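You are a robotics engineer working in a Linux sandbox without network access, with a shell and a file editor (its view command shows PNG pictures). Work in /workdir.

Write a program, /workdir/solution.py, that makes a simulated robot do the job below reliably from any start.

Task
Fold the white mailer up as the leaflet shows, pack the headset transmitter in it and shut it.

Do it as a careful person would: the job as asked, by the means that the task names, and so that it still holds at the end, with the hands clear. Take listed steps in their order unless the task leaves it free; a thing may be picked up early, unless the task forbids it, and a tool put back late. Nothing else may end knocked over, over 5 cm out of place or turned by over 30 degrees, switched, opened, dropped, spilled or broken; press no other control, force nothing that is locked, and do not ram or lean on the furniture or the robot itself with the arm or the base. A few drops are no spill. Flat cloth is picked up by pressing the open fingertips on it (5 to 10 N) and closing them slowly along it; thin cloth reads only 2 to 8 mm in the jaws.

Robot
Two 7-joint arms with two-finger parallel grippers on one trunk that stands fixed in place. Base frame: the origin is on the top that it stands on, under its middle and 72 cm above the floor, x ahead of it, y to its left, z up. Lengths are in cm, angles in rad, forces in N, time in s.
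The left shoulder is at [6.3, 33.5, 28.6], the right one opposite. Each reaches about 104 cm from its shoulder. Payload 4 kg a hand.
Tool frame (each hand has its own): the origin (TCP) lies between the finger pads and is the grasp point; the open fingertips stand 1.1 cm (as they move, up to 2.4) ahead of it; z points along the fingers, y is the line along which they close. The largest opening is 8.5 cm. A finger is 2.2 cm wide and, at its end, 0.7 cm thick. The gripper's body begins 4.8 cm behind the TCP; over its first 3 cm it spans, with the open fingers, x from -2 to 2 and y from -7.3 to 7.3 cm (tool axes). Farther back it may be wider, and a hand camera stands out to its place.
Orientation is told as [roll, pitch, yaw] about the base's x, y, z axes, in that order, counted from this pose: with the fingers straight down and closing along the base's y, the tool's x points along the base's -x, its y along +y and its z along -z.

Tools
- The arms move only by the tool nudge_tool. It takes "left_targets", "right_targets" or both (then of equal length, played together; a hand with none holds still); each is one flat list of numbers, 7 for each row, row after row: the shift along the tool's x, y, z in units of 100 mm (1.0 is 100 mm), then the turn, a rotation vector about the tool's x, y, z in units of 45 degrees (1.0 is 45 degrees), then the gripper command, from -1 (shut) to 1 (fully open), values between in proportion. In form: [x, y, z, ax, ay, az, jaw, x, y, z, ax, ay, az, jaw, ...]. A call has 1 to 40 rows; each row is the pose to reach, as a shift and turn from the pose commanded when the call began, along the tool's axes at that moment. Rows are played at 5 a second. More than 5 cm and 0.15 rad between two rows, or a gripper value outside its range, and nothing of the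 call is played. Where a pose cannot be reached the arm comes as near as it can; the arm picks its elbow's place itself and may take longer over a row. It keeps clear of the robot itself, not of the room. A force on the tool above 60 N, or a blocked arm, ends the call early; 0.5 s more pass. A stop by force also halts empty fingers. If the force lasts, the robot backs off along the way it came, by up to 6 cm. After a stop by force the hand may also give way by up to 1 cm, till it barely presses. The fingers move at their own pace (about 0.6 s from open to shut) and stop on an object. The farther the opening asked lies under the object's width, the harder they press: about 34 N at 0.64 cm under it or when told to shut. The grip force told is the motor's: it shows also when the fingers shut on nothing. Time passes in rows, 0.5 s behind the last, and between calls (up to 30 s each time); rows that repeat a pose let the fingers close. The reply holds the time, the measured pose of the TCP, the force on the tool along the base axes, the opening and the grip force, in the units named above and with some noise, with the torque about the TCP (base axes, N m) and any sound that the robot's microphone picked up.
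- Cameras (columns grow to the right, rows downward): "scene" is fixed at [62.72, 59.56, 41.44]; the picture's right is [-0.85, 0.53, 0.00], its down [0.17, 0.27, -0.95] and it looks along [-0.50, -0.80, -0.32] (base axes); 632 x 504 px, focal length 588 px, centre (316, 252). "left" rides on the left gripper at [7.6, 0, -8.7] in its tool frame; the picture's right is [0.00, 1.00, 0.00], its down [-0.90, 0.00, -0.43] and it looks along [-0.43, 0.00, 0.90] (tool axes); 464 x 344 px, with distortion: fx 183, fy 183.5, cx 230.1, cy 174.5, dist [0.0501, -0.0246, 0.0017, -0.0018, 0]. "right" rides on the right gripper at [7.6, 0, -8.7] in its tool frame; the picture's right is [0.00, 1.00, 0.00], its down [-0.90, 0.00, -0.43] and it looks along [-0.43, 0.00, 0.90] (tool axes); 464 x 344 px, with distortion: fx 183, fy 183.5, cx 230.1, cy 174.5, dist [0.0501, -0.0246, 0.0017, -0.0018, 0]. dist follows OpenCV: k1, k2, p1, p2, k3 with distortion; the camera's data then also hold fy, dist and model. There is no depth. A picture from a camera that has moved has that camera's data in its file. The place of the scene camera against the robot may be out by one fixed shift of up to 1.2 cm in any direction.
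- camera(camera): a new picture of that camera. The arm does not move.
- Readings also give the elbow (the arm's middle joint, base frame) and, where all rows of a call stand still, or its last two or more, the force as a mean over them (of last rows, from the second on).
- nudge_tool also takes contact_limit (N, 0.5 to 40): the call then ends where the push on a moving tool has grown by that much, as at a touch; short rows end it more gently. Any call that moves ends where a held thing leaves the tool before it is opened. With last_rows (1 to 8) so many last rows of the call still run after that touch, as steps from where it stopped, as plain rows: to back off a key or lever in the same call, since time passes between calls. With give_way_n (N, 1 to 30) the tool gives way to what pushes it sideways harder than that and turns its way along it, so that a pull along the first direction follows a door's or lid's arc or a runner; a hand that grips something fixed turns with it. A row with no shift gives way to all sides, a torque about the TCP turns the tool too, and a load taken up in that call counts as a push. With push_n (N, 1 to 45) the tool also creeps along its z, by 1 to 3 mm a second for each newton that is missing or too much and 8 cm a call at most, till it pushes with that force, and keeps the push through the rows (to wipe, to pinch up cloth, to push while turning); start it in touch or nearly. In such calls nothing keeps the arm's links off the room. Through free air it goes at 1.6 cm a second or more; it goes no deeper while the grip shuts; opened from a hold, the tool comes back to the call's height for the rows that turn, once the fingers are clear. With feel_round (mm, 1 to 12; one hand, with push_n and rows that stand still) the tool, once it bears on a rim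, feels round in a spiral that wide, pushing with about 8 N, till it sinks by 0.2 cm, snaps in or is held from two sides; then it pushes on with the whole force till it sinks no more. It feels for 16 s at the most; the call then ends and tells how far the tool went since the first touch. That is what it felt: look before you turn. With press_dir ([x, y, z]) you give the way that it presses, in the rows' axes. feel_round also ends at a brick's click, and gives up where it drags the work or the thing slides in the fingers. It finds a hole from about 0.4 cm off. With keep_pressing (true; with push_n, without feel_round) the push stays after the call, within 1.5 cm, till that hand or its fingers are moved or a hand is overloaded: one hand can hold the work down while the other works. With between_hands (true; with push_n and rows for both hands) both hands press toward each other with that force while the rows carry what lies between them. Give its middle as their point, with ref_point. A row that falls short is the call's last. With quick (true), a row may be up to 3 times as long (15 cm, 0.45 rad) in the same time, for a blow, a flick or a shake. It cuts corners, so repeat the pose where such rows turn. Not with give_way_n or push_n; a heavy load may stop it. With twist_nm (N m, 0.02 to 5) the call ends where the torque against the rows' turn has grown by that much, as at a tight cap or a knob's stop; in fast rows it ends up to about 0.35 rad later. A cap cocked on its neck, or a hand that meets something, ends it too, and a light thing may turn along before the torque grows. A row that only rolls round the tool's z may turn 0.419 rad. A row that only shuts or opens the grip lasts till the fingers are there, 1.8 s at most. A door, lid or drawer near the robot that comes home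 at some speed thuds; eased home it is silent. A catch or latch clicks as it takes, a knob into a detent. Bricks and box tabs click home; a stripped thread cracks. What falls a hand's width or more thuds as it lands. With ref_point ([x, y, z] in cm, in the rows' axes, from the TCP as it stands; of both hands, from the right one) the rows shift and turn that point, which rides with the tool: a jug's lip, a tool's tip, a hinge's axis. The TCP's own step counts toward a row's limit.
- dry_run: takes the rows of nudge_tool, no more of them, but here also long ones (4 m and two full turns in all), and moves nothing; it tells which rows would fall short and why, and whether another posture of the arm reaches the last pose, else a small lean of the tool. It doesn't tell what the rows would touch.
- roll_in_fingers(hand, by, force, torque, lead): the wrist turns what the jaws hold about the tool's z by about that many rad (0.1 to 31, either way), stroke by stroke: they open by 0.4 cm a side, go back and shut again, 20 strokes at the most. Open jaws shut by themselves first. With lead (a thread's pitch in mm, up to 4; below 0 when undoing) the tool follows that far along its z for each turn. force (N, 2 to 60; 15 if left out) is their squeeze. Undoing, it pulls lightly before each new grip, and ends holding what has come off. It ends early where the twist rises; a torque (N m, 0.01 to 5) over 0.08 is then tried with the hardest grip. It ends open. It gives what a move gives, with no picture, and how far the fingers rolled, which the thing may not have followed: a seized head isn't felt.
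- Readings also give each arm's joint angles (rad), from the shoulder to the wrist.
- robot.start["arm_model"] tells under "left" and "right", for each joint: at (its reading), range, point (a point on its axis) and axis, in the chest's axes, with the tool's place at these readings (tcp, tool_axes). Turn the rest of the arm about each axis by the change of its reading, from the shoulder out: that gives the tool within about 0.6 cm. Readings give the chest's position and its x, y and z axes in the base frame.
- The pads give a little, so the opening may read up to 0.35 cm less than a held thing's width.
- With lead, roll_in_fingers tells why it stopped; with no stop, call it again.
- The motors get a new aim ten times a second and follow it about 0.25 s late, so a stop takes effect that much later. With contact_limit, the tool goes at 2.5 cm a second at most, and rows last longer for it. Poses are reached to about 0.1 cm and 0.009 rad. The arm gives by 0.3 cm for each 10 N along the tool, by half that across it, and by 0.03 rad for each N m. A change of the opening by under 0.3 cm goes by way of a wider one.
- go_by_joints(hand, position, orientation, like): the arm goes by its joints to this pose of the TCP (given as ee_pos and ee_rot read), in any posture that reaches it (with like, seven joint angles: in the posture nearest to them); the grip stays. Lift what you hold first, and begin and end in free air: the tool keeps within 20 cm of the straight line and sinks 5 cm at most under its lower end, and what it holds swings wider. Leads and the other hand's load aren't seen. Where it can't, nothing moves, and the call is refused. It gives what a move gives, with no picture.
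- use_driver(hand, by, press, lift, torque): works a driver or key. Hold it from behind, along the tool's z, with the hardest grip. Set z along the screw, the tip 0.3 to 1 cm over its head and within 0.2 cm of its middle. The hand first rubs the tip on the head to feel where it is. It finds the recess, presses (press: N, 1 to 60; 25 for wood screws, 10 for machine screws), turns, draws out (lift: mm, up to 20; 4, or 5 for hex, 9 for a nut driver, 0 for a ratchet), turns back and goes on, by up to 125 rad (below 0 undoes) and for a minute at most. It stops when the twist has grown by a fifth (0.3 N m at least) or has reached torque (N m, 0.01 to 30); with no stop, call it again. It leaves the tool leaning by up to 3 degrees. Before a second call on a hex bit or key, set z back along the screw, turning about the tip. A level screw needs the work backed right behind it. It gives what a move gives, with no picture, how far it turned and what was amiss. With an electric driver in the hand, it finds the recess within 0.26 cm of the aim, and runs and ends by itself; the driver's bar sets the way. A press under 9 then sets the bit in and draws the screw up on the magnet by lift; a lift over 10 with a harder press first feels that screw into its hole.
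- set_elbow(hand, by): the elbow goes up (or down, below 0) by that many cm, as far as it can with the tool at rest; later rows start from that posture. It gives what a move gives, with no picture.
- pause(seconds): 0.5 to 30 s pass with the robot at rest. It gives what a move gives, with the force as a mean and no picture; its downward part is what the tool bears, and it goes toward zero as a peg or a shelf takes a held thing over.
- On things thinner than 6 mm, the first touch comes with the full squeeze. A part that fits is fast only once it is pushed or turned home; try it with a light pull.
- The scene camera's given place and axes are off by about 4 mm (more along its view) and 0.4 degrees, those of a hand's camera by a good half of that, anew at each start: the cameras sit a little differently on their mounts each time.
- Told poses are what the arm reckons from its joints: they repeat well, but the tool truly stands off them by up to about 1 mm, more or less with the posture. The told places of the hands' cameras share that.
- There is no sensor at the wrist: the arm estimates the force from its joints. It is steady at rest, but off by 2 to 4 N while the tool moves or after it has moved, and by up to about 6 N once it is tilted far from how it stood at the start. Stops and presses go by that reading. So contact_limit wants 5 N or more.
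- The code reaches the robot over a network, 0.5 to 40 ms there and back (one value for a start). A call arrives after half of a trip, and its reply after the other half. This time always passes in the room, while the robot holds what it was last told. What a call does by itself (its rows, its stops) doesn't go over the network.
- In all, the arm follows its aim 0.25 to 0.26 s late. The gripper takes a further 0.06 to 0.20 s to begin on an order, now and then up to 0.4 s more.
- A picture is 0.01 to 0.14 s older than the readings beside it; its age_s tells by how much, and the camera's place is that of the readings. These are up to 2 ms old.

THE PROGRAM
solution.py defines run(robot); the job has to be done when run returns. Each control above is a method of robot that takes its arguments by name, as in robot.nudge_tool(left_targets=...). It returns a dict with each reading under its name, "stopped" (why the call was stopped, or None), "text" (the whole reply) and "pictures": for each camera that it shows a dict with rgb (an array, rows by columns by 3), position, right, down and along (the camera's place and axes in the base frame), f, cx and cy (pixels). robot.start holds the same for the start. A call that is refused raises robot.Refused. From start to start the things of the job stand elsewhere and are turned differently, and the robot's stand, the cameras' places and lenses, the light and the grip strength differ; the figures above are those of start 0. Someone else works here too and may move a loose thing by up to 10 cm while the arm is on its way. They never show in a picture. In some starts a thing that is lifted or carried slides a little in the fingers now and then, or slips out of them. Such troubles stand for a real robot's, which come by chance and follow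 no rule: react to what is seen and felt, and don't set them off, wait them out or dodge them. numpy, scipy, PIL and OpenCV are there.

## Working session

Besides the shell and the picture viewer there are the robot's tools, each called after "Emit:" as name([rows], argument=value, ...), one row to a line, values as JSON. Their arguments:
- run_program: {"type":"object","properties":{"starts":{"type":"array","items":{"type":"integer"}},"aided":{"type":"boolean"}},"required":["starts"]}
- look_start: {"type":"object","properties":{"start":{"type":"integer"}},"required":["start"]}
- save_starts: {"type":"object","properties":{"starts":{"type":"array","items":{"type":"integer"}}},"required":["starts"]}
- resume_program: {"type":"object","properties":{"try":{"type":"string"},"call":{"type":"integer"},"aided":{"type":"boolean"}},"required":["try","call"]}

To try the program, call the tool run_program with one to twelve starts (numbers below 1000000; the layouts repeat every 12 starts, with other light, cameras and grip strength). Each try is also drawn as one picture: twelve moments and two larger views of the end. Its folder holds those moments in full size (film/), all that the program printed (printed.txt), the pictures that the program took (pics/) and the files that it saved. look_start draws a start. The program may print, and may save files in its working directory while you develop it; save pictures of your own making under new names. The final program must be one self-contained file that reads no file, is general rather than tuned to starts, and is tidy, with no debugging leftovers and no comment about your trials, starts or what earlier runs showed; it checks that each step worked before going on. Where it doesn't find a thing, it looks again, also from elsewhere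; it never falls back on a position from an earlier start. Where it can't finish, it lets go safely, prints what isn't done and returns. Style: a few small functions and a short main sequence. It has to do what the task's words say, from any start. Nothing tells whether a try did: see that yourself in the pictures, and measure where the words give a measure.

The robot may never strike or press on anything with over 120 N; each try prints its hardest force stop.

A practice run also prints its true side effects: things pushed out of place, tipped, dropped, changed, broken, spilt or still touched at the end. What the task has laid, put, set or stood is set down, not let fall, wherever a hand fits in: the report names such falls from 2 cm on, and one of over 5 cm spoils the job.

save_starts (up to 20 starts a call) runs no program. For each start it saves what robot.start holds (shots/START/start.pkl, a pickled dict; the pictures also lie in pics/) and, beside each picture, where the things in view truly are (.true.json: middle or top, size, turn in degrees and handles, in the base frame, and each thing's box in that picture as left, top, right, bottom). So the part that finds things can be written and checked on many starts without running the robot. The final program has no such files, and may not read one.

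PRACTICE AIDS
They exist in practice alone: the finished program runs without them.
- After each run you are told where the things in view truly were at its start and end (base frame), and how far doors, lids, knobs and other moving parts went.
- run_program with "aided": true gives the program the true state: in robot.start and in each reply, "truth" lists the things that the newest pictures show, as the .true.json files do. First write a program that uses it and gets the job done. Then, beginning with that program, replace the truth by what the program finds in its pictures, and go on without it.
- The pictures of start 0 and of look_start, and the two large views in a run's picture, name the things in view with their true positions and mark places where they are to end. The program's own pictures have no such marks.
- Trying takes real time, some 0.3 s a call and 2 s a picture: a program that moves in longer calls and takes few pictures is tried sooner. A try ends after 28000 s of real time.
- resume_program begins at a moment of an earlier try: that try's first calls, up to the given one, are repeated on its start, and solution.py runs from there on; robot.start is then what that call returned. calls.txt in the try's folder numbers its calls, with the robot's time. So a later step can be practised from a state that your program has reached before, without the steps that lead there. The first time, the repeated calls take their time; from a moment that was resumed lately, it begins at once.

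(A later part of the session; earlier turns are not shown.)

Emit:
run_program(starts=[60,61,62,63,64,65,66,67,68,69,70,71])

```text
start 60: the program ran to its end; ended at 532 s after 273 calls; force stops 0; side effects: none; picture: runs/037_start60/film.png
truly, at the start (base frame, cm): white mailer middle [21.2, -1.5, 0.2], turned 98.0 degrees; headset transmitter middle [23.2, -35.9, 1.2], turned 133.0 degrees; white mailer inside top [20.9, -1.5, 0.3], turned 98.0 degrees; white mailer left inner wall middle [23.6, -17.9, 0.2], turned to 0.0 degrees (shut 90.0, open 0.0); white mailer left wall top middle [23.2, -15.1, 0.2], turned to 0.0 degrees (shut 90.0, open 0.0); white mailer left front ear middle [30.3, -10.6, 0.2], turned to -0.0 degrees (shut 90.0, open 0.0); white mailer left outer wall middle [22.8, -12.3, 0.2], turned to -0.0 degrees (shut 90.0, open 0.0); white mailer front wall middle [28.9, -0.4, 0.2], turned to 0.0 degrees (shut 90.0, open 0.0); white mailer left back ear middle [15.1, -12.7, 0.2], turned to 0.0 degrees (shut 90.0, open 0.0); white mailer right front ear middle [27.4, 9.8, 0.2], turned to -0.0 degrees (shut 90.0, open 0.0); white mailer right outer wall middle [19.7, 9.3, 0.2], turned to -0.0 degrees (shut 90.0, open 0.0); white mailer left lid wing middle [7.1, -12.6, 0.2], turned to 0.0 degrees (shut 90.0, open 0.0); white mailer back wall middle [13.5, -2.6, 0.2], turned to -0.0 degrees (shut 90.0, open 0.0); white mailer right wall top middle [19.3, 12.2, 0.2], turned to 0.0 degrees (shut 90.0, open 0.0); white mailer right inner wall middle [18.9, 15.0, 0.2], turned to 0.0 degrees (shut 90.0, open 0.0); white mailer right back ear middle [12.2, 7.6, 0.2], turned to 0.0 degrees (shut 90.0, open 0.0)
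truly, at the end (base frame, cm): white mailer middle [24.2, 5.1, 0.2], turned 89.0 degrees; headset transmitter middle [24.5, 4.9, 1.5], turned -91.0 degrees; white mailer inside top [23.8, 5.1, 0.3], turned 89.0 degrees; white mailer lid middle [24.2, 5.1, 5.0], turned to 91.1 degrees (shut 90.0, open 0.0); white mailer back wall middle [19.1, 5.2, 2.7], turned to 91.5 degrees (shut 90.0, open 0.0); white mailer left wall top middle [24.1, -2.9, 5.3], turned to 90.3 degrees (shut 90.0, open 0.0); white mailer right wall top middle [24.4, 13.1, 5.2], turned to 93.0 degrees (shut 90.0, open 0.0); white mailer left lid wing middle [24.1, -2.2, 3.2], turned to 88.7 degrees (shut 90.0, open 0.0); white mailer right lid wing middle [24.3, 12.3, 3.2], turned to 89.3 degrees (shut 90.0, open 0.0); white mailer left inner wall middle [24.1, -2.6, 2.8], turned to 88.9 degrees (shut 90.0, open 0.0); white mailer left back ear middle [21.2, -2.9, 2.5], turned to 89.5 degrees (shut 90.0, open 0.0); white mailer right inner wall middle [24.3, 12.7, 2.7], turned to 86.2 degrees (shut 90.0, open 0.0); white mailer front wall middle [29.5, 5.0, 2.7], turned to 88.9 degrees (shut 90.0, open 0.0); white mailer right back ear middle [21.4, 13.1, 2.5], turned to 89.5 degrees (shut 90.0, open 0.0); white mailer left outer wall middle [24.1, -3.3, 2.7], turned to 89.4 degrees (shut 90.0, open 0.0); white mailer right outer wall middle [24.4, 13.4, 2.7], turned to 89.5 degrees (shut 90.0, open 0.0)
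truly, parts that move: white mailer left inner wall turns from 90 (shut) to 0 (open) degrees: 0 at the start, 0 to 110.3 on the way, 88.9 at the end; white mailer left wall top turns from 90 (shut) to 0 (open) degrees: 0 at the start, 0 to 99.6 on the way, 90.3 at the end; white mailer left front ear turns from 90 (shut) to 0 (open) degrees: -0 at the start, -47.7 to 164.3 on the way, 89.4 at the end; white mailer left outer wall turns from 90 (shut) to 0 (open) degrees: -0 at the start, -0 to 90.5 on the way, 89.4 at the end; white mailer front wall turns from 90 (shut) to 0 (open) degrees: 0 at the start, 0 to 151.5 on the way, 88.9 at the end; white mailer left back ear turns from 90 (shut) to 0 (open) degrees: 0 at the start, -45.5 to 159.6 on the way, 89.5 at the end; white mailer right front ear turns from 90 (shut) to 0 (open) degrees: -0 at the start, -47.7 to 168.8 on the way, 89.4 at the end; white mailer right outer wall turns from 90 (shut) to 0 (open) degrees: -0 at the start, -0.1 to 90.7 on the way, 89.5 at the end

start 61: the program ran to its end; ended at 525 s after 273 calls; force stops 0; side effects: none; picture: runs/037_start61/film.png
truly, at the start (base frame, cm): white mailer middle [17.0, 0.8, 0.2], turned 96.0 degrees; headset transmitter middle [17.5, -33.5, 1.2], turned -142.0 degrees; white mailer inside top [16.6, 0.7, 0.3], turned 96.0 degrees; white mailer front wall middle [24.7, 1.6, 0.2], turned to 0.0 degrees (shut 90.0, open 0.0); white mailer left front ear middle [25.7, -8.6, 0.2], turned to -0.0 degrees (shut 90.0, open 0.0); white mailer right front ear middle [23.4, 11.8, 0.2], turned to -0.0 degrees (shut 90.0, open 0.0); white mailer left inner wall middle [18.8, -15.7, 0.2], turned to 0.0 degrees (shut 90.0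, open 0.0); white mailer left outer wall middle [18.2, -10.1, 0.2], turned to -0.0 degrees (shut 90.0, open 0.0); white mailer left wall top middle [18.5, -12.9, 0.2], turned to 0.0 degrees (shut 90.0, open 0.0); white mailer right outer wall middle [15.7, 11.6, 0.2], turned to -0.0 degrees (shut 90.0, open 0.0); white mailer right wall top middle [15.4, 14.5, 0.2], turned to 0.0 degrees (shut 90.0, open 0.0); white mailer right inner wall middle [15.1, 17.3, 0.2], turned to 0.0 degrees (shut 90.0, open 0.0); white mailer left back ear middle [10.5, -10.3, 0.2], turned to 0.0 degrees (shut 90.0, open 0.0); white mailer back wall middle [9.2, -0.1, 0.2], turned to -0.0 degrees (shut 90.0, open 0.0)
truly, at the end (base frame, cm): white mailer lid middle [23.8, 5.1, 5.0], turned to 91.1 degrees (shut 90.0, open 0.0); white mailer back wall middle [18.6, 5.1, 2.7], turned to 91.4 degrees (shut 90.0, open 0.0); white mailer left wall top middle [23.7, -3.0, 5.3], turned to 90.2 degrees (shut 90.0, open 0.0); white mailer right wall top middle [23.8, 13.1, 5.2], turned to 92.8 degrees (shut 90.0, open 0.0); white mailer left lid wing middle [23.7, -2.2, 3.2], turned to 88.7 degrees (shut 90.0, open 0.0); white mailer right lid wing middle [23.8, 12.3, 3.2], turned to 90.3 degrees (shut 90.0, open 0.0); white mailer left inner wall middle [23.7, -2.6, 2.8], turned to 89.0 degrees (shut 90.0, open 0.0); white mailer right inner wall middle [23.8, 12.7, 2.7], turned to 86.4 degrees (shut 90.0, open 0.0); white mailer tuck flap middle [28.8, 5.0, 2.6], turned to 88.4 degrees (shut 90.0, open 0.0); white mailer front wall middle [29.1, 5.0, 2.7], turned to 89.0 degrees (shut 90.0, open 0.0); white mailer left outer wall middle [23.7, -3.3, 2.7], turned to 89.4 degrees (shut 90.0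, open 0.0); white mailer right outer wall middle [23.8, 13.4, 2.7], turned to 89.5 degrees (shut 90.0, open 0.0); white mailer left front ear middle [26.8, -3.0, 2.6], turned to 89.4 degrees (shut 90.0, open 0.0); white mailer right front ear middle [26.8, 13.1, 2.6], turned to 89.4 degrees (shut 90.0, open 0.0)
truly, parts that move: white mailer front wall turns from 90 (shut) to 0 (open) degrees: 0 at the start, 0 to 152.5 on the way, 89 at the end; white mailer left front ear turns from 90 (shut) to 0 (open) degrees: -0 at the start, -51.5 to 161.5 on the way, 89.4 at the end; white mailer right front ear turns from 90 (shut) to 0 (open) degrees: -0 at the start, -51.5 to 162.3 on the way, 89.4 at the end; white mailer left inner wall turns from 90 (shut) to 0 (open) degrees: 0 at the start, -0.1 to 110.2 on the way, 89 at the end; white mailer left outer wall turns from 90 (shut) to 0 (open) degrees: -0 at the start, -0.1 to 90.6 on the way, 89.4 at the end; white mailer left wall top turns from 90 (shut) to 0 (open) degrees: 0 at the start, -0.1 to 99.3 on the way, 90.2 at the end; white mailer right outer wall turns from 90 (shut) to 0 (open) degrees: -0 at the start, -0.1 to 90.7 on the way, 89.5 at the end; white mailer right wall top turns from 90 (shut) to 0 (open) degrees: 0 at the start, -0.7 to 98.9 on the way, 92.8 at the end

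start 62: the program ran to its end; ended at 539 s after 283 calls; force stops 0; side effects: none; picture: runs/037_start62/film.png
truly, at the start (base frame, cm): white mailer middle [14.5, -3.6, 0.2], turned 67.0 degrees; headset transmitter middle [17.6, -33.8, 1.2], turned -89.0 degrees; white mailer inside top [14.2, -3.5, 0.3], turned 67.0 degrees; white mailer left front ear middle [17.7, -16.1, 0.2], turned to -0.0 degrees (shut 90.0, open 0.0); white mailer left inner wall middle [8.2, -19.0, 0.2], turned to 0.0 degrees (shut 90.0, open 0.0); white mailer left wall top middle [9.2, -16.4, 0.2], turned to 0.0 degrees (shut 90.0, open 0.0); white mailer left outer wall middle [10.4, -13.7, 0.2], turned to -0.0 degrees (shut 90.0, open 0.0); white mailer right front ear middle [25.6, 2.9, 0.2], turned to -0.0 degrees (shut 90.0, open 0.0); white mailer front wall middle [21.7, -6.6, 0.2], turned to 0.0 degrees (shut 90.0, open 0.0)
truly, at the end (base frame, cm): white mailer lid middle [24.0, 5.1, 5.0], turned to 91.1 degrees (shut 90.0, open 0.0); white mailer back wall middle [18.9, 5.0, 2.7], turned to 91.5 degrees (shut 90.0, open 0.0); white mailer right wall top middle [23.9, 13.1, 5.2], turned to 92.7 degrees (shut 90.0, open 0.0); white mailer left wall top middle [24.2, -2.9, 5.3], turned to 86.6 degrees (shut 90.0, open 0.0); white mailer right lid wing middle [23.9, 12.3, 3.2], turned to 88.7 degrees (shut 90.0, open 0.0); white mailer left lid wing middle [24.2, -2.1, 3.2], turned to 89.8 degrees (shut 90.0, open 0.0); white mailer right inner wall middle [23.9, 12.7, 2.7], turned to 86.4 degrees (shut 90.0, open 0.0); white mailer left inner wall middle [24.2, -2.5, 2.8], turned to 92.6 degrees (shut 90.0, open 0.0); white mailer front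 wall middle [29.4, 5.2, 2.7], turned to 88.9 degrees (shut 90.0, open 0.0); white mailer right outer wall middle [23.9, 13.5, 2.7], turned to 89.5 degrees (shut 90.0, open 0.0); white mailer left outer wall middle [24.2, -3.2, 2.7], turned to 89.5 degrees (shut 90.0, open 0.0); leaflet middle [-21.9, -3.1, 13.3], turned 78.0 degrees
truly, parts that move: white mailer left front ear turns from 90 (shut) to 0 (open) degrees: -0 at the start, -50.4 to 164.3 on the way, 89.4 at the end; white mailer left inner wall turns from 90 (shut) to 0 (open) degrees: 0 at the start, 0 to 110.5 on the way, 92.6 at the end; white mailer left wall top turns from 90 (shut) to 0 (open) degrees: 0 at the start, 0 to 99.2 on the way, 86.6 at the end; white mailer left outer wall turns from 90 (shut) to 0 (open) degrees: -0 at the start, -0 to 90.6 on the way, 89.5 at the end; white mailer right front ear turns from 90 (shut) to 0 (open) degrees: -0 at the start, -50.4 to 169.4 on the way, 89.4 at the end; white mailer front wall turns from 90 (shut) to 0 (open) degrees: 0 at the start, 0 to 152.2 on the way, 88.9 at the end; white mailer right inner wall turns from 90 (shut) to 0 (open) degrees: 0 at the start, 0 to 110.6 on the way, 86.4 at the end; white mailer right wall top turns from 90 (shut) to 0 (open) degrees: 0 at the start, -0.7 to 99 on the way, 92.7 at the end

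start 63: the program ran to its end; ended at 537 s after 278 calls; force stops 0; side effects: none; picture: runs/037_start63/film.png
truly, at the start (base frame, cm): white mailer middle [16.2, -5.4, 0.2], turned 100.0 degrees; headset transmitter middle [20.7, -36.7, 1.2], turned -54.0 degrees; white mailer inside top [15.8, -5.5, 0.3], turned 100.0 degrees; white mailer left inner wall middle [19.0, -21.8, 0.2], turned to 0.0 degrees (shut 90.0, open 0.0); white mailer left wall top middle [18.6, -19.0, 0.2], turned to 0.0 degrees (shut 90.0, open 0.0); white mailer left outer wall middle [18.1, -16.1, 0.2], turned to -0.0 degrees (shut 90.0, open 0.0); white mailer left front ear middle [25.5, -14.2, 0.2], turned to -0.0 degrees (shut 90.0, open 0.0); white mailer front wall middle [23.8, -4.1, 0.2], turned to 0.0 degrees (shut 90.0, open 0.0); white mailer left back ear middle [10.4, -16.8, 0.2], turned to 0.0 degrees (shut 90.0, open 0.0); white mailer right front ear middle [22.0, 6.0, 0.2], turned to -0.0 degrees (shut 90.0, open 0.0); white mailer left lid wing middle [2.4, -17.0, 0.2], turned to 0.0 degrees (shut 90.0, open 0.0); white mailer right outer wall middle [14.3, 5.3, 0.2], turned to -0.0 degrees (shut 90.0, open 0.0); white mailer right wall top middle [13.8, 8.2, 0.2], turned to 0.0 degrees (shut 90.0, open 0.0); white mailer back wall middle [8.5, -6.7, 0.2], turned to -0.0 degrees (shut 90.0, open 0.0); white mailer right inner wall middle [13.3, 11.0, 0.2], turned to 0.0 degrees (shut 90.0, open 0.0)
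truly, at the end (base frame, cm): white mailer middle [24.2, 5.1, 0.2], turned 90.0 degrees; headset transmitter middle [24.4, 5.1, 1.5], turned 90.0 degrees; white mailer inside top [23.8, 5.1, 0.3], turned 90.0 degrees; white mailer lid middle [24.2, 5.1, 5.0], turned to 91.1 degrees (shut 90.0, open 0.0); white mailer back wall middle [19.1, 5.0, 2.7], turned to 91.5 degrees (shut 90.0, open 0.0); white mailer left wall top middle [24.3, -3.0, 5.3], turned to 89.7 degrees (shut 90.0, open 0.0); white mailer right wall top middle [24.2, 13.1, 5.2], turned to 92.5 degrees (shut 90.0, open 0.0); white mailer left lid wing middle [24.3, -2.1, 3.2], turned to 90.0 degrees (shut 90.0, open 0.0); white mailer right lid wing middle [24.2, 12.3, 3.2], turned to 89.0 degrees (shut 90.0, open 0.0); white mailer left inner wall middle [24.3, -2.6, 2.8], turned to 89.5 degrees (shut 90.0, open 0.0); white mailer tuck flap middle [29.2, 5.1, 2.6], turned to 88.4 degrees (shut 90.0, open 0.0); white mailer right inner wall middle [24.2, 12.7, 2.7], turned to 86.7 degrees (shut 90.0, open 0.0); white mailer left back ear middle [21.4, -3.0, 2.5], turned to 89.5 degrees (shut 90.0, open 0.0); white mailer front wall middle [29.5, 5.1, 2.7], turned to 88.9 degrees (shut 90.0, open 0.0); white mailer left outer wall middle [24.3, -3.3, 2.7], turned to 89.4 degrees (shut 90.0, open 0.0); white mailer right outer wall middle [24.2, 13.4, 2.7], turned to 89.5 degrees (shut 90.0, open 0.0)
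truly, parts that move: white mailer left inner wall turns from 90 (shut) to 0 (open) degrees: 0 at the start, 0 to 110.5 on the way, 89.5 at the end; white mailer left wall top turns from 90 (shut) to 0 (open) degrees: 0 at the start, 0 to 99.2 on the way, 89.7 at the end; white mailer left outer wall turns from 90 (shut) to 0 (open) degrees: -0 at the start, -0 to 90.6 on the way, 89.4 at the end; white mailer left front ear turns from 90 (shut) to 0 (open) degrees: -0 at the start, -48.4 to 165.8 on the way, 89.5 at the end; white mailer front wall turns from 90 (shut) to 0 (open) degrees: 0 at the start, 0 to 151.7 on the way, 88.9 at the end; white mailer left back ear turns from 90 (shut) to 0 (open) degrees: 0 at the start, -54.9 to 160.1 on the way, 89.5 at the end; white mailer right front ear turns from 90 (shut) to 0 (open) degrees: -0 at the start, -48.4 to 169.7 on the way, 89.4 at the end; white mailer left lid wing turns from 90 (shut) to 0 (open) degrees: 0 at the start, 0 to 155.7 on the way, 90 at the end

start 64: the program ran to its end; ended at 548 s after 289 calls; force stops 0; side effects: none; picture: runs/037_start64/film.png
truly, at the start (base frame, cm): white mailer middle [19.5, -6.4, 0.2], turned 114.0 degrees; headset transmitter middle [21.3, -31.1, 1.2], turned 177.0 degrees; white mailer inside top [19.1, -6.5, 0.3], turned 114.0 degrees; white mailer front wall middle [26.5, -3.2, 0.2], turned to 0.0 degrees (shut 90.0, open 0.0); white mailer left inner wall middle [26.3, -21.5, 0.2], turned to 0.0 degrees (shut 90.0, open 0.0); white mailer left front ear middle [30.7, -12.6, 0.2], turned to -0.0 degrees (shut 90.0, open 0.0); white mailer left wall top middle [25.1, -19.0, 0.2], turned to 0.0 degrees (shut 90.0, open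 0.0); white mailer right front ear middle [22.2, 6.1, 0.2], turned to -0.0 degrees (shut 90.0, open 0.0); white mailer left back ear middle [16.7, -18.9, 0.2], turned to 0.0 degrees (shut 90.0, open 0.0); white mailer left outer wall middle [23.9, -16.3, 0.2], turned to -0.0 degrees (shut 90.0, open 0.0); white mailer left lid wing middle [9.0, -21.0, 0.2], turned to 0.0 degrees (shut 90.0, open 0.0); white mailer right outer wall middle [15.0, 3.6, 0.2], turned to -0.0 degrees (shut 90.0, open 0.0); white mailer right wall top middle [13.8, 6.2, 0.2], turned to 0.0 degrees (shut 90.0, open 0.0); white mailer right inner wall middle [12.6, 8.8, 0.2], turned to 0.0 degrees (shut 90.0, open 0.0); white mailer back wall middle [12.3, -9.6, 0.2], turned to -0.0 degrees (shut 90.0, open 0.0); white mailer right back ear middle [8.3, -0.2, 0.2], turned to 0.0 degrees (shut 90.0, open 0.0)
truly, at the end (base frame, cm): white mailer middle [24.2, 5.1, 0.2], turned 90.0 degrees; headset transmitter middle [24.4, 5.0, 1.5], turned -90.0 degrees; white mailer inside top [23.8, 5.1, 0.3], turned 90.0 degrees; white mailer lid middle [24.2, 5.1, 5.0], turned to 91.1 degrees (shut 90.0, open 0.0); white mailer back wall middle [19.0, 5.1, 2.7], turned to 91.5 degrees (shut 90.0, open 0.0); white mailer left wall top middle [24.2, -2.9, 5.3], turned to 87.0 degrees (shut 90.0, open 0.0); white mailer right wall top middle [24.2, 13.2, 5.2], turned to 92.6 degrees (shut 90.0, open 0.0); white mailer left lid wing middle [24.2, -2.1, 3.2], turned to 88.8 degrees (shut 90.0, open 0.0); white mailer right lid wing middle [24.2, 12.4, 3.2], turned to 88.7 degrees (shut 90.0, open 0.0); white mailer left inner wall middle [24.2, -2.5, 2.8], turned to 92.1 degrees (shut 90.0, open 0.0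); white mailer left back ear middle [21.3, -2.9, 2.5], turned to 89.5 degrees (shut 90.0, open 0.0); white mailer right inner wall middle [24.2, 12.8, 2.7], turned to 86.6 degrees (shut 90.0, open 0.0); white mailer front wall middle [29.5, 5.1, 2.7], turned to 89.0 degrees (shut 90.0, open 0.0); white mailer left outer wall middle [24.2, -3.2, 2.7], turned to 89.5 degrees (shut 90.0, open 0.0); white mailer right outer wall middle [24.2, 13.5, 2.7], turned to 89.5 degrees (shut 90.0, open 0.0); white mailer left front ear middle [27.2, -2.9, 2.6], turned to 89.7 degrees (shut 90.0, open 0.0)
truly, parts that move: white mailer front wall turns from 90 (shut) to 0 (open) degrees: 0 at the start, 0 to 152.2 on the way, 89 at the end; white mailer left inner wall turns from 90 (shut) to 0 (open) degrees: 0 at the start, 0 to 110.4 on the way, 92.1 at the end; white mailer left front ear turns from 90 (shut) to 0 (open) degrees: -0 at the start, -50.4 to 165.4 on the way, 89.7 at the end; white mailer left wall top turns from 90 (shut) to 0 (open) degrees: 0 at the start, 0 to 99.1 on the way, 87 at the end; white mailer right front ear turns from 90 (shut) to 0 (open) degrees: -0 at the start, -50.4 to 168.3 on the way, 89.4 at the end; white mailer left back ear turns from 90 (shut) to 0 (open) degrees: 0 at the start, -44.7 to 159.7 on the way, 89.5 at the end; white mailer left outer wall turns from 90 (shut) to 0 (open) degrees: -0 at the start, -0 to 90.6 on the way, 89.5 at the end; white mailer left lid wing turns from 90 (shut) to 0 (open) degrees: 0 at the start, 0 to 152.7 on the way, 88.8 at the end

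start 65: the program ran to its end; ended at 531 s after 277 calls; force stops 0; side effects: none; picture: runs/037_start65/film.png
truly, at the start (base frame, cm): white mailer middle [17.4, -9.5, 0.2], turned 95.0 degrees; headset transmitter middle [16.7, -32.1, 1.2], turned -180.0 degrees; white mailer inside top [17.0, -9.5, 0.3], turned 95.0 degrees; white mailer left inner wall middle [19.0, -26.0, 0.2], turned to 0.0 degrees (shut 90.0, open 0.0); white mailer front wall middle [25.1, -8.8, 0.2], turned to 0.0 degrees (shut 90.0, open 0.0); white mailer left wall top middle [18.7, -23.2, 0.2], turned to 0.0 degrees (shut 90.0, open 0.0); white mailer right front ear middle [24.1, 1.4, 0.2], turned to -0.0 degrees (shut 90.0, open 0.0); white mailer left front ear middle [26.0, -19.0, 0.2], turned to -0.0 degrees (shut 90.0, open 0.0); white mailer left outer wall middle [18.4, -20.4, 0.2], turned to -0.0 degrees (shut 90.0, open 0.0); white mailer right outer wall middle [16.4, 1.3, 0.2], turned to -0.0 degrees (shut 90.0, open 0.0); white mailer left back ear middle [10.8, -20.5, 0.2], turned to 0.0 degrees (shut 90.0, open 0.0); white mailer right wall top middle [16.1, 4.2, 0.2], turned to 0.0 degrees (shut 90.0, open 0.0); white mailer right inner wall middle [15.8, 7.0, 0.2], turned to 0.0 degrees (shut 90.0, open 0.0); white mailer back wall middle [9.6, -10.2, 0.2], turned to -0.0 degrees (shut 90.0, open 0.0); white mailer right back ear middle [8.8, 0.0, 0.2], turned to 0.0 degrees (shut 90.0, open 0.0); white mailer left lid wing middle [2.8, -20.0, 0.2], turned to 0.0 degrees (shut 90.0, open 0.0)
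truly, at the end (base frame, cm): white mailer middle [24.4, 5.2, 0.2], turned 91.0 degrees; headset transmitter middle [24.4, 5.3, 1.5], turned -89.0 degrees; white mailer inside top [24.0, 5.2, 0.3], turned 91.0 degrees; white mailer lid middle [24.4, 5.2, 5.0], turned to 91.1 degrees (shut 90.0, open 0.0); white mailer back wall middle [19.2, 5.1, 2.7], turned to 91.5 degrees (shut 90.0, open 0.0); white mailer right wall top middle [24.3, 13.2, 5.2], turned to 92.3 degrees (shut 90.0, open 0.0); white mailer left wall top middle [24.5, -2.9, 5.3], turned to 90.6 degrees (shut 90.0, open 0.0); white mailer right lid wing middle [24.3, 12.4, 3.2], turned to 88.7 degrees (shut 90.0, open 0.0); white mailer left lid wing middle [24.5, -2.1, 3.2], turned to 89.2 degrees (shut 90.0, open 0.0); white mailer right inner wall middle [24.3, 12.8, 2.7], turned to 86.9 degrees (shut 90.0, open 0.0); white mailer left inner wall middle [24.5, -2.5, 2.7], turned to 88.6 degrees (shut 90.0, open 0.0); white mailer front wall middle [29.7, 5.2, 2.7], turned to 88.9 degrees (shut 90.0, open 0.0); white mailer right outer wall middle [24.3, 13.5, 2.7], turned to 89.4 degrees (shut 90.0, open 0.0); white mailer left outer wall middle [24.5, -3.2, 2.7], turned to 89.5 degrees (shut 90.0, open 0.0); white mailer right front ear middle [27.4, 13.2, 2.6], turned to 89.4 degrees (shut 90.0, open 0.0); white mailer left front ear middle [27.5, -2.8, 2.6], turned to 89.7 degrees (shut 90.0, open 0.0)
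truly, parts that move: white mailer left inner wall turns from 90 (shut) to 0 (open) degrees: 0 at the start, 0 to 109.2 on the way, 88.6 at the end; white mailer front wall turns from 90 (shut) to 0 (open) degrees: 0 at the start, 0 to 152.1 on the way, 88.9 at the end; white mailer left wall top turns from 90 (shut) to 0 (open) degrees: 0 at the start, 0 to 99.1 on the way, 90.6 at the end; white mailer right front ear turns from 90 (shut) to 0 (open) degrees: -0 at the start, -49.9 to 168.7 on the way, 89.4 at the end; white mailer left front ear turns from 90 (shut) to 0 (open) degrees: -0 at the start, -49.9 to 164.1 on the way, 89.7 at the end; white mailer left outer wall turns from 90 (shut) to 0 (open) degrees: -0 at the start, -0 to 90.6 on the way, 89.5 at the end; white mailer right outer wall turns from 90 (shut) to 0 (open) degrees: -0 at the start, -0 to 90.7 on the way, 89.4 at the end; white mailer left back ear turns from 90 (shut) to 0 (open) degrees: 0 at the start, -43.7 to 163.7 on the way, 89.4 at the end

start 66: the program ran to its end; ended at 579 s after 317 calls; force stops 0; side effects: none; picture: runs/037_start66/film.png
truly, at the start (base frame, cm): white mailer middle [13.2, 0.2, 0.2], turned 85.0 degrees; headset transmitter middle [17.8, -25.1, 1.2], turned 36.0 degrees; white mailer inside top [12.8, 0.2, 0.3], turned 85.0 degrees; white mailer front wall middle [21.0, -0.5, 0.2], turned to 0.0 degrees (shut 90.0, open 0.0); white mailer right front ear middle [21.8, 9.7, 0.2], turned to -0.0 degrees (shut 90.0, open 0.0); white mailer left front ear middle [19.9, -10.7, 0.2], turned to -0.0 degrees (shut 90.0, open 0.0); white mailer right outer wall middle [14.2, 11.1, 0.2], turned to -0.0 degrees (shut 90.0,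 open 0.0); white mailer left outer wall middle [12.2, -10.6, 0.2], turned to -0.0 degrees (shut 90.0, open 0.0); white mailer right wall top middle [14.5, 13.9, 0.2], turned to 0.0 degrees (shut 90.0, open 0.0); white mailer left wall top middle [12.0, -13.5, 0.2], turned to 0.0 degrees (shut 90.0, open 0.0); white mailer right inner wall middle [14.8, 16.8, 0.2], turned to 0.0 degrees (shut 90.0, open 0.0); white mailer left inner wall middle [11.7, -16.3, 0.2], turned to 0.0 degrees (shut 90.0, open 0.0); white mailer back wall middle [5.4, 0.9, 0.2], turned to -0.0 degrees (shut 90.0, open 0.0); white mailer right back ear middle [6.6, 11.1, 0.2], turned to 0.0 degrees (shut 90.0, open 0.0); white mailer left back ear middle [4.6, -9.3, 0.2], turned to 0.0 degrees (shut 90.0, open 0.0)
truly, at the end (base frame, cm): white mailer middle [24.0, 5.1, 0.2], turned 90.0 degrees; headset transmitter middle [24.1, 5.2, 1.5], turned 90.0 degrees; white mailer inside top [23.6, 5.1, 0.3], turned 90.0 degrees; white mailer lid middle [23.9, 5.1, 5.0], turned to 91.1 degrees (shut 90.0, open 0.0); white mailer back wall middle [18.8, 5.1, 2.7], turned to 91.5 degrees (shut 90.0, open 0.0); white mailer left wall top middle [24.0, -2.9, 5.3], turned to 88.6 degrees (shut 90.0, open 0.0); white mailer right wall top middle [24.0, 13.2, 5.2], turned to 92.6 degrees (shut 90.0, open 0.0); white mailer left lid wing middle [24.0, -2.1, 3.2], turned to 88.9 degrees (shut 90.0, open 0.0); white mailer right lid wing middle [24.0, 12.4, 3.2], turned to 88.7 degrees (shut 90.0, open 0.0); white mailer left inner wall middle [24.0, -2.5, 2.8], turned to 90.6 degrees (shut 90.0, open 0.0); white mailer tuck flap middle [29.0, 5.1, 2.6], turned to 88.4 degrees (shut 90.0, open 0.0); white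 mailer right inner wall middle [24.0, 12.8, 2.7], turned to 86.6 degrees (shut 90.0, open 0.0); white mailer front wall middle [29.3, 5.1, 2.7], turned to 88.9 degrees (shut 90.0, open 0.0); white mailer left outer wall middle [24.0, -3.2, 2.7], turned to 89.5 degrees (shut 90.0, open 0.0); white mailer right outer wall middle [24.0, 13.5, 2.7], turned to 89.5 degrees (shut 90.0, open 0.0); white mailer left front ear middle [27.0, -2.9, 2.6], turned to 89.7 degrees (shut 90.0, open 0.0)
truly, parts that move: white mailer front wall turns from 90 (shut) to 0 (open) degrees: 0 at the start, 0 to 151.9 on the way, 88.9 at the end; white mailer right front ear turns from 90 (shut) to 0 (open) degrees: -0 at the start, -49.1 to 167.2 on the way, 89.4 at the end; white mailer left front ear turns from 90 (shut) to 0 (open) degrees: -0 at the start, -49.1 to 164 on the way, 89.7 at the end; white mailer right outer wall turns from 90 (shut) to 0 (open) degrees: -0 at the start, -0 to 90.7 on the way, 89.5 at the end; white mailer left outer wall turns from 90 (shut) to 0 (open) degrees: -0 at the start, -0 to 90.6 on the way, 89.5 at the end; white mailer right wall top turns from 90 (shut) to 0 (open) degrees: 0 at the start, -0.7 to 99 on the way, 92.6 at the end; white mailer left wall top turns from 90 (shut) to 0 (open) degrees: 0 at the start, 0 to 99.3 on the way, 88.6 at the end; white mailer right inner wall turns from 90 (shut) to 0 (open) degrees: 0 at the start, 0 to 110.5 on the way, 86.6 at the end
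Could not pack the transmitter: the transmitter is not in the box

start 67: the program ran to its end; ended at 175 s after 123 calls; force stops 0; side effects: none; picture: runs/037_start67/film.png
truly, at the start (base frame, cm): white mailer middle [16.4, -8.0, 0.2], turned 83.0 degrees; headset transmitter middle [-0.4, -22.9, 1.2], turned 37.0 degrees; white mailer inside top [16.0, -7.9, 0.3], turned 83.0 degrees; white mailer right front ear middle [25.3, 1.3, 0.2], turned to -0.0 degrees (shut 90.0, open 0.0); white mailer front wall middle [24.2, -8.9, 0.2], turned to 0.0 degrees (shut 90.0, open 0.0); white mailer left front ear middle [22.9, -19.1, 0.2], turned to -0.0 degrees (shut 90.0, open 0.0); white mailer right outer wall middle [17.7, 2.9, 0.2], turned to -0.0 degrees (shut 90.0, open 0.0); white mailer right wall top middle [18.0, 5.7, 0.2], turned to 0.0 degrees (shut 90.0, open 0.0); white mailer right inner wall middle [18.4, 8.5, 0.2], turned to 0.0 degrees (shut 90.0, open 0.0); white mailer left outer wall middle [15.2, -18.8, 0.2], turned to -0.0 degrees (shut 90.0, open 0.0); white mailer right back ear middle [10.0, 3.1, 0.2], turned to 0.0 degrees (shut 90.0, open 0.0); white mailer left wall top middle [14.8, -21.7, 0.2], turned to 0.0 degrees (shut 90.0, open 0.0); white mailer back wall middle [8.7, -7.1, 0.2], turned to -0.0 degrees (shut 90.0, open 0.0); white mailer left inner wall middle [14.5, -24.5, 0.2], turned to 0.0 degrees (shut 90.0, open 0.0); white mailer left back ear middle [7.6, -17.3, 0.2], turned to 0.0 degrees (shut 90.0, open 0.0); white mailer right lid wing middle [2.1, 2.8, 0.2], turned to 0.0 degrees (shut 90.0, open 0.0)
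truly, at the end (base frame, cm): white mailer middle [23.9, 10.6, 2.3], turned 89.0 degrees; headset transmitter middle [-0.4, -22.9, 1.2], turned 37.0 degrees; white mailer inside top [23.5, 10.6, 2.3], turned 89.0 degrees; white mailer right front ear middle [31.1, 20.7, 5.4], turned to 0.4 degrees (shut 90.0, open 0.0); white mailer right inner wall middle [24.2, 27.2, 2.3], turned to 0.1 degrees (shut 90.0, open 0.0); white mailer right wall top middle [24.2, 24.4, 2.3], turned to 0.1 degrees (shut 90.0, open 0.0); white mailer right outer wall middle [24.1, 21.5, 2.3], turned to 0.1 degrees (shut 90.0, open 0.0); white mailer front wall middle [31.0, 10.5, 5.4], turned to 1.2 degrees (shut 90.0, open 0.0); white mailer right back ear middle [16.9, 21.0, 0.3], turned to 0.4 degrees (shut 90.0, open 0.0); white mailer left front ear middle [30.7, 0.2, 5.4], turned to -0.4 degrees (shut 90.0, open 0.0); white mailer left outer wall middle [23.7, -0.3, 2.3], turned to 0.1 degrees (shut 90.0, open 0.0); cap electrode middle [11.8, 46.8, 1.8], turned 90.0 degrees; white mailer left wall top middle [23.6, -3.2, 2.3], turned to 0.0 degrees (shut 90.0, open 0.0); white mailer back wall middle [16.5, 10.7, 0.3], turned to 24.9 degrees (shut 90.0, open 0.0); cap electrode middle [11.8, 51.2, 1.8], turned 90.0 degrees; white mailer left inner wall middle [23.6, -6.0, 2.3], turned to -0.0 degrees (shut 90.0, open 0.0)
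truly, parts that move: white mailer right front ear turns from 90 (shut) to 0 (open) degrees: -0 at the start, -0 to 0.4 on the way, 0.4 at the end; white mailer front wall turns from 90 (shut) to 0 (open) degrees: 0 at the start, 0 to 4.4 on the way, 1.2 at the end; white mailer left front ear turns from 90 (shut) to 0 (open) degrees: -0 at the start, -0.4 to -0 on the way, -0.4 at the end; white mailer right outer wall turns from 90 (shut) to 0 (open) degrees: -0 at the start, -0 to 0.2 on the way, 0.1 at the end; white mailer right wall top turns from 90 (shut) to 0 (open) degrees: 0 at the start, 0 to 0.1 on the way, 0.1 at the end; white mailer right inner wall turns from 90 (shut) to 0 (open) degrees: 0 at the start, 0 to 0.1 on the way, 0.1 at the end; white mailer left outer wall turns from 90 (shut) to 0 (open) degrees: -0 at the start, -0 to 0.2 on the way, 0.1 at the end; white mailer right back ear turns from 90 (shut) to 0 (open) degrees: 0 at the start, 0 to 0.4 on the way, 0.4 at the end
Could not crease the back wall: the mailer was not found
Could not crease the back wall: the mailer was not found
Could not crease the back wall: the mailer was not found
Could not crease the back wall: the mailer was not found
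Could not crease the back wall: the mailer was not found
GAVE UP

start 68: the program ran to its end; ended at 522 s after 271 calls; force stops 0; side effects: none; picture: runs/037_start68/film.png
truly, at the start (base frame, cm): white mailer middle [18.9, 6.0, 0.2], turned 76.0 degrees; headset transmitter middle [16.9, -28.5, 1.2], turned -76.0 degrees; white mailer inside top [18.5, 6.1, 0.3], turned 76.0 degrees; white mailer right front ear middle [28.9, 14.0, 0.2], turned to -0.0 degrees (shut 90.0, open 0.0); white mailer front wall middle [26.4, 4.1, 0.2], turned to 0.0 degrees (shut 90.0, open 0.0); white mailer right wall top middle [22.3, 19.4, 0.2], turned to 0.0 degrees (shut 90.0, open 0.0); white mailer right outer wall middle [21.6, 16.6, 0.2], turned to -0.0 degrees (shut 90.0, open 0.0); white mailer right inner wall middle [23.0, 22.1, 0.2], turned to 0.0 degrees (shut 90.0, open 0.0); white mailer left front ear middle [23.8, -5.8, 0.2], turned to -0.0 degrees (shut 90.0, open 0.0); white mailer right back ear middle [14.0, 17.8, 0.2], turned to 0.0 degrees (shut 90.0, open 0.0); white mailer left outer wall middle [16.2, -4.6, 0.2], turned to -0.0 degrees (shut 90.0, open 0.0); white mailer back wall middle [11.3, 7.9, 0.2], turned to -0.0 degrees (shut 90.0, open 0.0); white mailer left wall top middle [15.5, -7.3, 0.2], turned to 0.0 degrees (shut 90.0, open 0.0)
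truly, at the end (base frame, cm): white mailer middle [24.3, 5.2, 0.2], turned 90.0 degrees; white mailer inside top [23.9, 5.2, 0.3], turned 90.0 degrees; white mailer lid middle [24.3, 5.2, 5.0], turned to 91.1 degrees (shut 90.0, open 0.0); white mailer back wall middle [19.1, 5.2, 2.7], turned to 91.5 degrees (shut 90.0, open 0.0); white mailer left wall top middle [24.3, -2.9, 5.3], turned to 88.0 degrees (shut 90.0, open 0.0); white mailer right wall top middle [24.3, 13.2, 5.2], turned to 92.3 degrees (shut 90.0, open 0.0); white mailer left lid wing middle [24.3, -2.1, 3.2], turned to 88.7 degrees (shut 90.0, open 0.0); white mailer right lid wing middle [24.3, 12.3, 3.2], turned to 90.2 degrees (shut 90.0, open 0.0); white mailer left inner wall middle [24.3, -2.5, 2.8], turned to 91.2 degrees (shut 90.0, open 0.0); white mailer tuck flap middle [29.3, 5.2, 2.6], turned to 88.4 degrees (shut 90.0, open 0.0); white mailer right inner wall middle [24.3, 12.8, 2.7], turned to 86.9 degrees (shut 90.0, open 0.0); white mailer front wall middle [29.6, 5.2, 2.7], turned to 88.9 degrees (shut 90.0, open 0.0); white mailer left outer wall middle [24.3, -3.2, 2.7], turned to 89.4 degrees (shut 90.0, open 0.0); white mailer right outer wall middle [24.3, 13.5, 2.7], turned to 89.4 degrees (shut 90.0, open 0.0); white mailer left front ear middle [27.3, -2.8, 2.6], turned to 89.6 degrees (shut 90.0, open 0.0); white mailer right front ear middle [27.3, 13.2, 2.6], turned to 89.4 degrees (shut 90.0, open 0.0)
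truly, parts that move: white mailer right front ear turns from 90 (shut) to 0 (open) degrees: -0 at the start, -48.8 to 168.5 on the way, 89.4 at the end; white mailer front wall turns from 90 (shut) to 0 (open) degrees: 0 at the start, 0 to 151.8 on the way, 88.9 at the end; white mailer right wall top turns from 90 (shut) to 0 (open) degrees: 0 at the start, -0.6 to 99 on the way, 92.3 at the end; white mailer right outer wall turns from 90 (shut) to 0 (open) degrees: -0 at the start, -0 to 90.7 on the way, 89.4 at the end; white mailer right inner wall turns from 90 (shut) to 0 (open) degrees: 0 at the start, 0 to 109.7 on the way, 86.9 at the end; white mailer left front ear turns from 90 (shut) to 0 (open) degrees: -0 at the start, -48.8 to 163.2 on the way, 89.6 at the end; white mailer right back ear turns from 90 (shut) to 0 (open) degrees: 0 at the start, -44.9 to 163.8 on the way, 89.4 at the end; white mailer left outer wall turns from 90 (shut) to 0 (open) degrees: -0 at the start, -0 to 90.6 on the way, 89.4 at the end

start 69: the program ran to its end; ended at 823 s after 407 calls; force stops 0; side effects: none; picture: runs/037_start69/film.png
truly, at the start (base frame, cm): white mailer middle [21.0, -10.4, 0.2], turned 100.0 degrees; headset transmitter middle [17.7, -35.4, 1.2], turned -111.0 degrees; white mailer inside top [20.6, -10.5, 0.3], turned 100.0 degrees; white mailer left inner wall middle [24.0, -26.7, 0.2], turned to 0.0 degrees (shut 90.0, open 0.0); white mailer left wall top middle [23.5, -24.0, 0.2], turned to 0.0 degrees (shut 90.0, open 0.0); white mailer left outer wall middle [23.0, -21.1, 0.2], turned to -0.0 degrees (shut 90.0, open 0.0); white mailer left front ear middle [30.4, -19.1, 0.2], turned to -0.0 degrees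 (shut 90.0, open 0.0); white mailer left back ear middle [15.3, -21.9, 0.2], turned to 0.0 degrees (shut 90.0, open 0.0); white mailer left lid wing middle [7.4, -22.1, 0.2], turned to 0.0 degrees (shut 90.0, open 0.0); white mailer front wall middle [28.7, -9.0, 0.2], turned to 0.0 degrees (shut 90.0, open 0.0); white mailer right front ear middle [26.7, 1.1, 0.2], turned to -0.0 degrees (shut 90.0, open 0.0); white mailer back wall middle [13.3, -11.8, 0.2], turned to -0.0 degrees (shut 90.0, open 0.0)
truly, at the end (base frame, cm): white mailer lid middle [24.5, 5.1, 5.0], turned to 91.1 degrees (shut 90.0, open 0.0); white mailer left wall top middle [24.6, -2.9, 5.3], turned to 90.2 degrees (shut 90.0, open 0.0); white mailer right wall top middle [24.4, 13.2, 5.2], turned to 91.9 degrees (shut 90.0, open 0.0); white mailer back wall middle [19.3, 5.1, 2.7], turned to 91.5 degrees (shut 90.0, open 0.0); white mailer left inner wall middle [24.6, -2.5, 2.8], turned to 89.0 degrees (shut 90.0, open 0.0); white mailer right inner wall middle [24.4, 12.8, 2.7], turned to 87.3 degrees (shut 90.0, open 0.0); white mailer front wall middle [29.8, 5.2, 2.7], turned to 88.8 degrees (shut 90.0, open 0.0); white mailer left outer wall middle [24.6, -3.2, 2.7], turned to 89.5 degrees (shut 90.0, open 0.0); white mailer right outer wall middle [24.4, 13.5, 2.7], turned to 89.4 degrees (shut 90.0, open 0.0); white mailer left front ear middle [27.6, -2.8, 2.6], turned to 89.8 degrees (shut 90.0, open 0.0); cap electrode middle [16.8, 41.8, 1.8], turned 90.0 degrees; cap electrode middle [16.8, 46.2, 1.8], turned 90.0 degrees; cap electrode middle [12.0, 41.8, 1.8], turned 90.0 degrees; cap electrode middle [12.0, 46.2, 1.8], turned 90.0 degrees
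truly, parts that move: white mailer left inner wall turns from 90 (shut) to 0 (open) degrees: 0 at the start, 0 to 109.3 on the way, 89 at the end; white mailer left wall top turns from 90 (shut) to 0 (open) degrees: 0 at the start, 0 to 99.2 on the way, 90.2 at the end; white mailer left outer wall turns from 90 (shut) to 0 (open) degrees: -0 at the start, -0 to 90.6 on the way, 89.5 at the end; white mailer left front ear turns from 90 (shut) to 0 (open) degrees: -0 at the start, -48.5 to 165 on the way, 89.8 at the end; white mailer left back ear turns from 90 (shut) to 0 (open) degrees: 0 at the start, -44.8 to 159.9 on the way, 89.4 at the end; white mailer left lid wing turns from 90 (shut) to 0 (open) degrees: 0 at the start, 0 to 153.4 on the way, 88.7 at the end; white mailer front wall turns from 90 (shut) to 0 (open) degrees: 0 at the start, 0 to 151.7 on the way, 88.8 at the end; white mailer right front ear turns from 90 (shut) to 0 (open) degrees: -0 at the start, -48.5 to 172 on the way, 89.4 at the end
Could not shut the lid: the lid did not stay down
Could not shut the lid: the lid did not stay down
Could not shut the lid: the lid did not stay down
Could not shut the lid: the lid did not stay down
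Could not shut the lid: the lid did not stay down
GAVE UP

start 70: the program ran to its end; ended at 813 s after 402 calls; force stops 0; side effects: none; picture: runs/037_start70/film.png
truly, at the start (base frame, cm): white mailer middle [16.1, -0.3, 0.2], turned 84.0 degrees; headset transmitter middle [26.2, -27.1, 1.2], turned 91.0 degrees; white mailer inside top [15.7, -0.3, 0.3], turned 84.0 degrees; white mailer front wall middle [23.8, -1.1, 0.2], turned to 0.0 degrees (shut 90.0, open 0.0); white mailer right front ear middle [24.8, 9.1, 0.2], turned to -0.0 degrees (shut 90.0, open 0.0); white mailer left front ear middle [22.7, -11.3, 0.2], turned to -0.0 degrees (shut 90.0, open 0.0); white mailer right outer wall middle [17.2, 10.5, 0.2], turned to -0.0 degrees (shut 90.0, open 0.0); white mailer right wall top middle [17.5, 13.4, 0.2], turned to 0.0 degrees (shut 90.0, open 0.0); white mailer right inner wall middle [17.8, 16.2, 0.2], turned to 0.0 degrees (shut 90.0, open 0.0); white mailer left outer wall middle [15.0, -11.2, 0.2], turned to -0.0 degrees (shut 90.0, open 0.0); white mailer left wall top middle [14.7, -14.0, 0.2], turned to 0.0 degrees (shut 90.0, open 0.0); white mailer left inner wall middle [14.4, -16.9, 0.2], turned to 0.0 degrees (shut 90.0, open 0.0); white mailer back wall middle [8.3, 0.5, 0.2], turned to -0.0 degrees (shut 90.0, open 0.0); white mailer right back ear middle [9.5, 10.7, 0.2], turned to 0.0 degrees (shut 90.0, open 0.0); white mailer left back ear middle [7.4, -9.7, 0.2], turned to 0.0 degrees (shut 90.0, open 0.0)
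truly, at the end (base frame, cm): white mailer middle [24.7, 5.3, 0.2], turned 90.0 degrees; headset transmitter middle [24.8, 5.7, 1.5], turned 90.0 degrees; white mailer inside top [24.3, 5.3, 0.3], turned 90.0 degrees; white mailer lid middle [24.7, 5.3, 5.0], turned to 91.1 degrees (shut 90.0, open 0.0); white mailer left wall top middle [24.8, -2.7, 5.3], turned to 88.6 degrees (shut 90.0, open 0.0); white mailer right wall top middle [24.7, 13.4, 5.2], turned to 92.8 degrees (shut 90.0, open 0.0); white mailer back wall middle [19.6, 5.3, 2.7], turned to 91.5 degrees (shut 90.0, open 0.0); white mailer left inner wall middle [24.8, -2.3, 2.8], turned to 90.6 degrees (shut 90.0, open 0.0); white mailer right inner wall middle [24.7, 13.0, 2.7], turned to 86.4 degrees (shut 90.0, open 0.0); white mailer tuck flap middle [29.7, 5.4, 2.6], turned to 88.4 degrees (shut 90.0, open 0.0); white mailer front wall middle [30.0, 5.4, 2.7], turned to 88.8 degrees (shut 90.0, open 0.0); white mailer left outer wall middle [24.8, -3.0, 2.7], turned to 89.5 degrees (shut 90.0, open 0.0); white mailer right outer wall middle [24.7, 13.7, 2.7], turned to 89.5 degrees (shut 90.0, open 0.0); white mailer left front ear middle [27.8, -2.6, 2.6], turned to 89.6 degrees (shut 90.0, open 0.0); white mailer right front ear middle [27.7, 13.4, 2.6], turned to 89.4 degrees (shut 90.0, open 0.0); cap electrode middle [16.8, 41.8, 1.8], turned 90.0 degrees
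truly, parts that move: white mailer front wall turns from 90 (shut) to 0 (open) degrees: 0 at the start, 0 to 152.1 on the way, 88.8 at the end; white mailer right front ear turns from 90 (shut) to 0 (open) degrees: -0 at the start, -49.8 to 168.3 on the way, 89.4 at the end; white mailer left front ear turns from 90 (shut) to 0 (open) degrees: -0 at the start, -49.8 to 160.6 on the way, 89.6 at the end; white mailer right outer wall turns from 90 (shut) to 0 (open) degrees: -0 at the start, -0 to 90.7 on the way, 89.5 at the end; white mailer right wall top turns from 90 (shut) to 0 (open) degrees: 0 at the start, -0.6 to 98.7 on the way, 92.8 at the end; white mailer right inner wall turns from 90 (shut) to 0 (open) degrees: 0 at the start, 0 to 109.3 on the way, 86.4 at the end; white mailer left outer wall turns from 90 (shut) to 0 (open) degrees: -0 at the start, -0 to 90.6 on the way, 89.5 at the end; white mailer left wall top turns from 90 (shut) to 0 (open) degrees: 0 at the start, 0 to 99 on the way, 88.6 at the end
Could not shut the lid: the lid did not stay down
Could not shut the lid: the lid did not stay down
Could not shut the lid: the lid did not stay down
Could not shut the lid: the lid did not stay down
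Could not shut the lid: the lid did not stay down
GAVE UP

start 71: the program ran to its end; ended at 532 s after 281 calls; force stops 0; side effects: none; picture: runs/037_start71/film.png
truly, at the start (base frame, cm): white mailer middle [18.1, -4.2, 0.2], turned 117.0 degrees; headset transmitter middle [16.3, -29.8, 1.2], turned 178.0 degrees; white mailer inside top [17.7, -4.4, 0.3], turned 117.0 degrees; white mailer left front ear middle [29.6, -9.8, 0.2], turned to -0.0 degrees (shut 90.0, open 0.0); white mailer front wall middle [25.0, -0.6, 0.2], turned to 0.0 degrees (shut 90.0, open 0.0); white mailer left outer wall middle [23.1, -13.9, 0.2], turned to -0.0 degrees (shut 90.0, open 0.0); white mailer left wall top middle [24.4, -16.4, 0.2], turned to 0.0 degrees (shut 90.0, open 0.0); white mailer left inner wall middle [25.7, -19.0, 0.2], turned to 0.0 degrees (shut 90.0, open 0.0); white mailer right front ear middle [20.2, 8.5, 0.2], turned to -0.0 degrees (shut 90.0, open 0.0); white mailer left back ear middle [15.9, -16.8, 0.2], turned to 0.0 degrees (shut 90.0, open 0.0); white mailer back wall middle [11.1, -7.7, 0.2], turned to -0.0 degrees (shut 90.0, open 0.0); white mailer right outer wall middle [13.1, 5.5, 0.2], turned to -0.0 degrees (shut 90.0, open 0.0); white mailer right wall top middle [11.8, 8.1, 0.2], turned to 0.0 degrees (shut 90.0, open 0.0); white mailer left lid wing middle [8.4, -19.3, 0.2], turned to 0.0 degrees (shut 90.0, open 0.0); white mailer right inner wall middle [10.5, 10.6, 0.2], turned to 0.0 degrees (shut 90.0, open 0.0); white mailer right back ear middle [6.6, 1.5, 0.2], turned to 0.0 degrees (shut 90.0, open 0.0)
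truly, at the end (base frame, cm): white mailer middle [24.4, 5.2, 0.2], turned 90.0 degrees; headset transmitter middle [24.5, 5.2, 1.5], turned -90.0 degrees; white mailer inside top [24.0, 5.2, 0.3], turned 90.0 degrees; white mailer lid middle [24.4, 5.2, 5.0], turned to 91.1 degrees (shut 90.0, open 0.0); white mailer back wall middle [19.2, 5.2, 2.7], turned to 91.5 degrees (shut 90.0, open 0.0); white mailer left wall top middle [24.4, -2.8, 5.3], turned to 89.9 degrees (shut 90.0, open 0.0); white mailer right wall top middle [24.4, 13.2, 5.2], turned to 92.9 degrees (shut 90.0, open 0.0); white mailer left lid wing middle [24.4, -2.0, 3.2], turned to 88.9 degrees (shut 90.0, open 0.0); white mailer right lid wing middle [24.4, 12.4, 3.2], turned to 89.5 degrees (shut 90.0, open 0.0); white mailer left inner wall middle [24.4, -2.4, 2.8], turned to 89.3 degrees (shut 90.0, open 0.0); white mailer left back ear middle [21.5, -2.8, 2.5], turned to 89.5 degrees (shut 90.0, open 0.0); white mailer right inner wall middle [24.4, 12.8, 2.7], turned to 86.3 degrees (shut 90.0, open 0.0); white mailer front wall middle [29.7, 5.2, 2.7], turned to 88.9 degrees (shut 90.0, open 0.0); white mailer left outer wall middle [24.4, -3.2, 2.7], turned to 89.4 degrees (shut 90.0, open 0.0); white mailer right outer wall middle [24.4, 13.6, 2.7], turned to 89.5 degrees (shut 90.0, open 0.0); white mailer left front ear middle [27.4, -2.8, 2.6], turned to 89.5 degrees (shut 90.0, open 0.0)
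truly, parts that move: white mailer left front ear turns from 90 (shut) to 0 (open) degrees: -0 at the start, -50.9 to 163.7 on the way, 89.5 at the end; white mailer front wall turns from 90 (shut) to 0 (open) degrees: 0 at the start, 0 to 152.4 on the way, 88.9 at the end; white mailer left outer wall turns from 90 (shut) to 0 (open) degrees: -0 at the start, -0 to 90.6 on the way, 89.4 at the end; white mailer left wall top turns from 90 (shut) to 0 (open) degrees: 0 at the start, 0 to 99.2 on the way, 89.9 at the end; white mailer left inner wall turns from 90 (shut) to 0 (open) degrees: 0 at the start, 0 to 109.4 on the way, 89.3 at the end; white mailer right front ear turns from 90 (shut) to 0 (open) degrees: -0 at the start, -50.9 to 168.8 on the way, 89.4 at the end; white mailer left back ear turns from 90 (shut) to 0 (open) degrees: 0 at the start, -46.8 to 159.3 on the way, 89.5 at the end; white mailer back wall turns from 90 (shut) to 0 (open) degrees: -0 at the start, -0 to 153.1 on the way, 91.5 at the end
```

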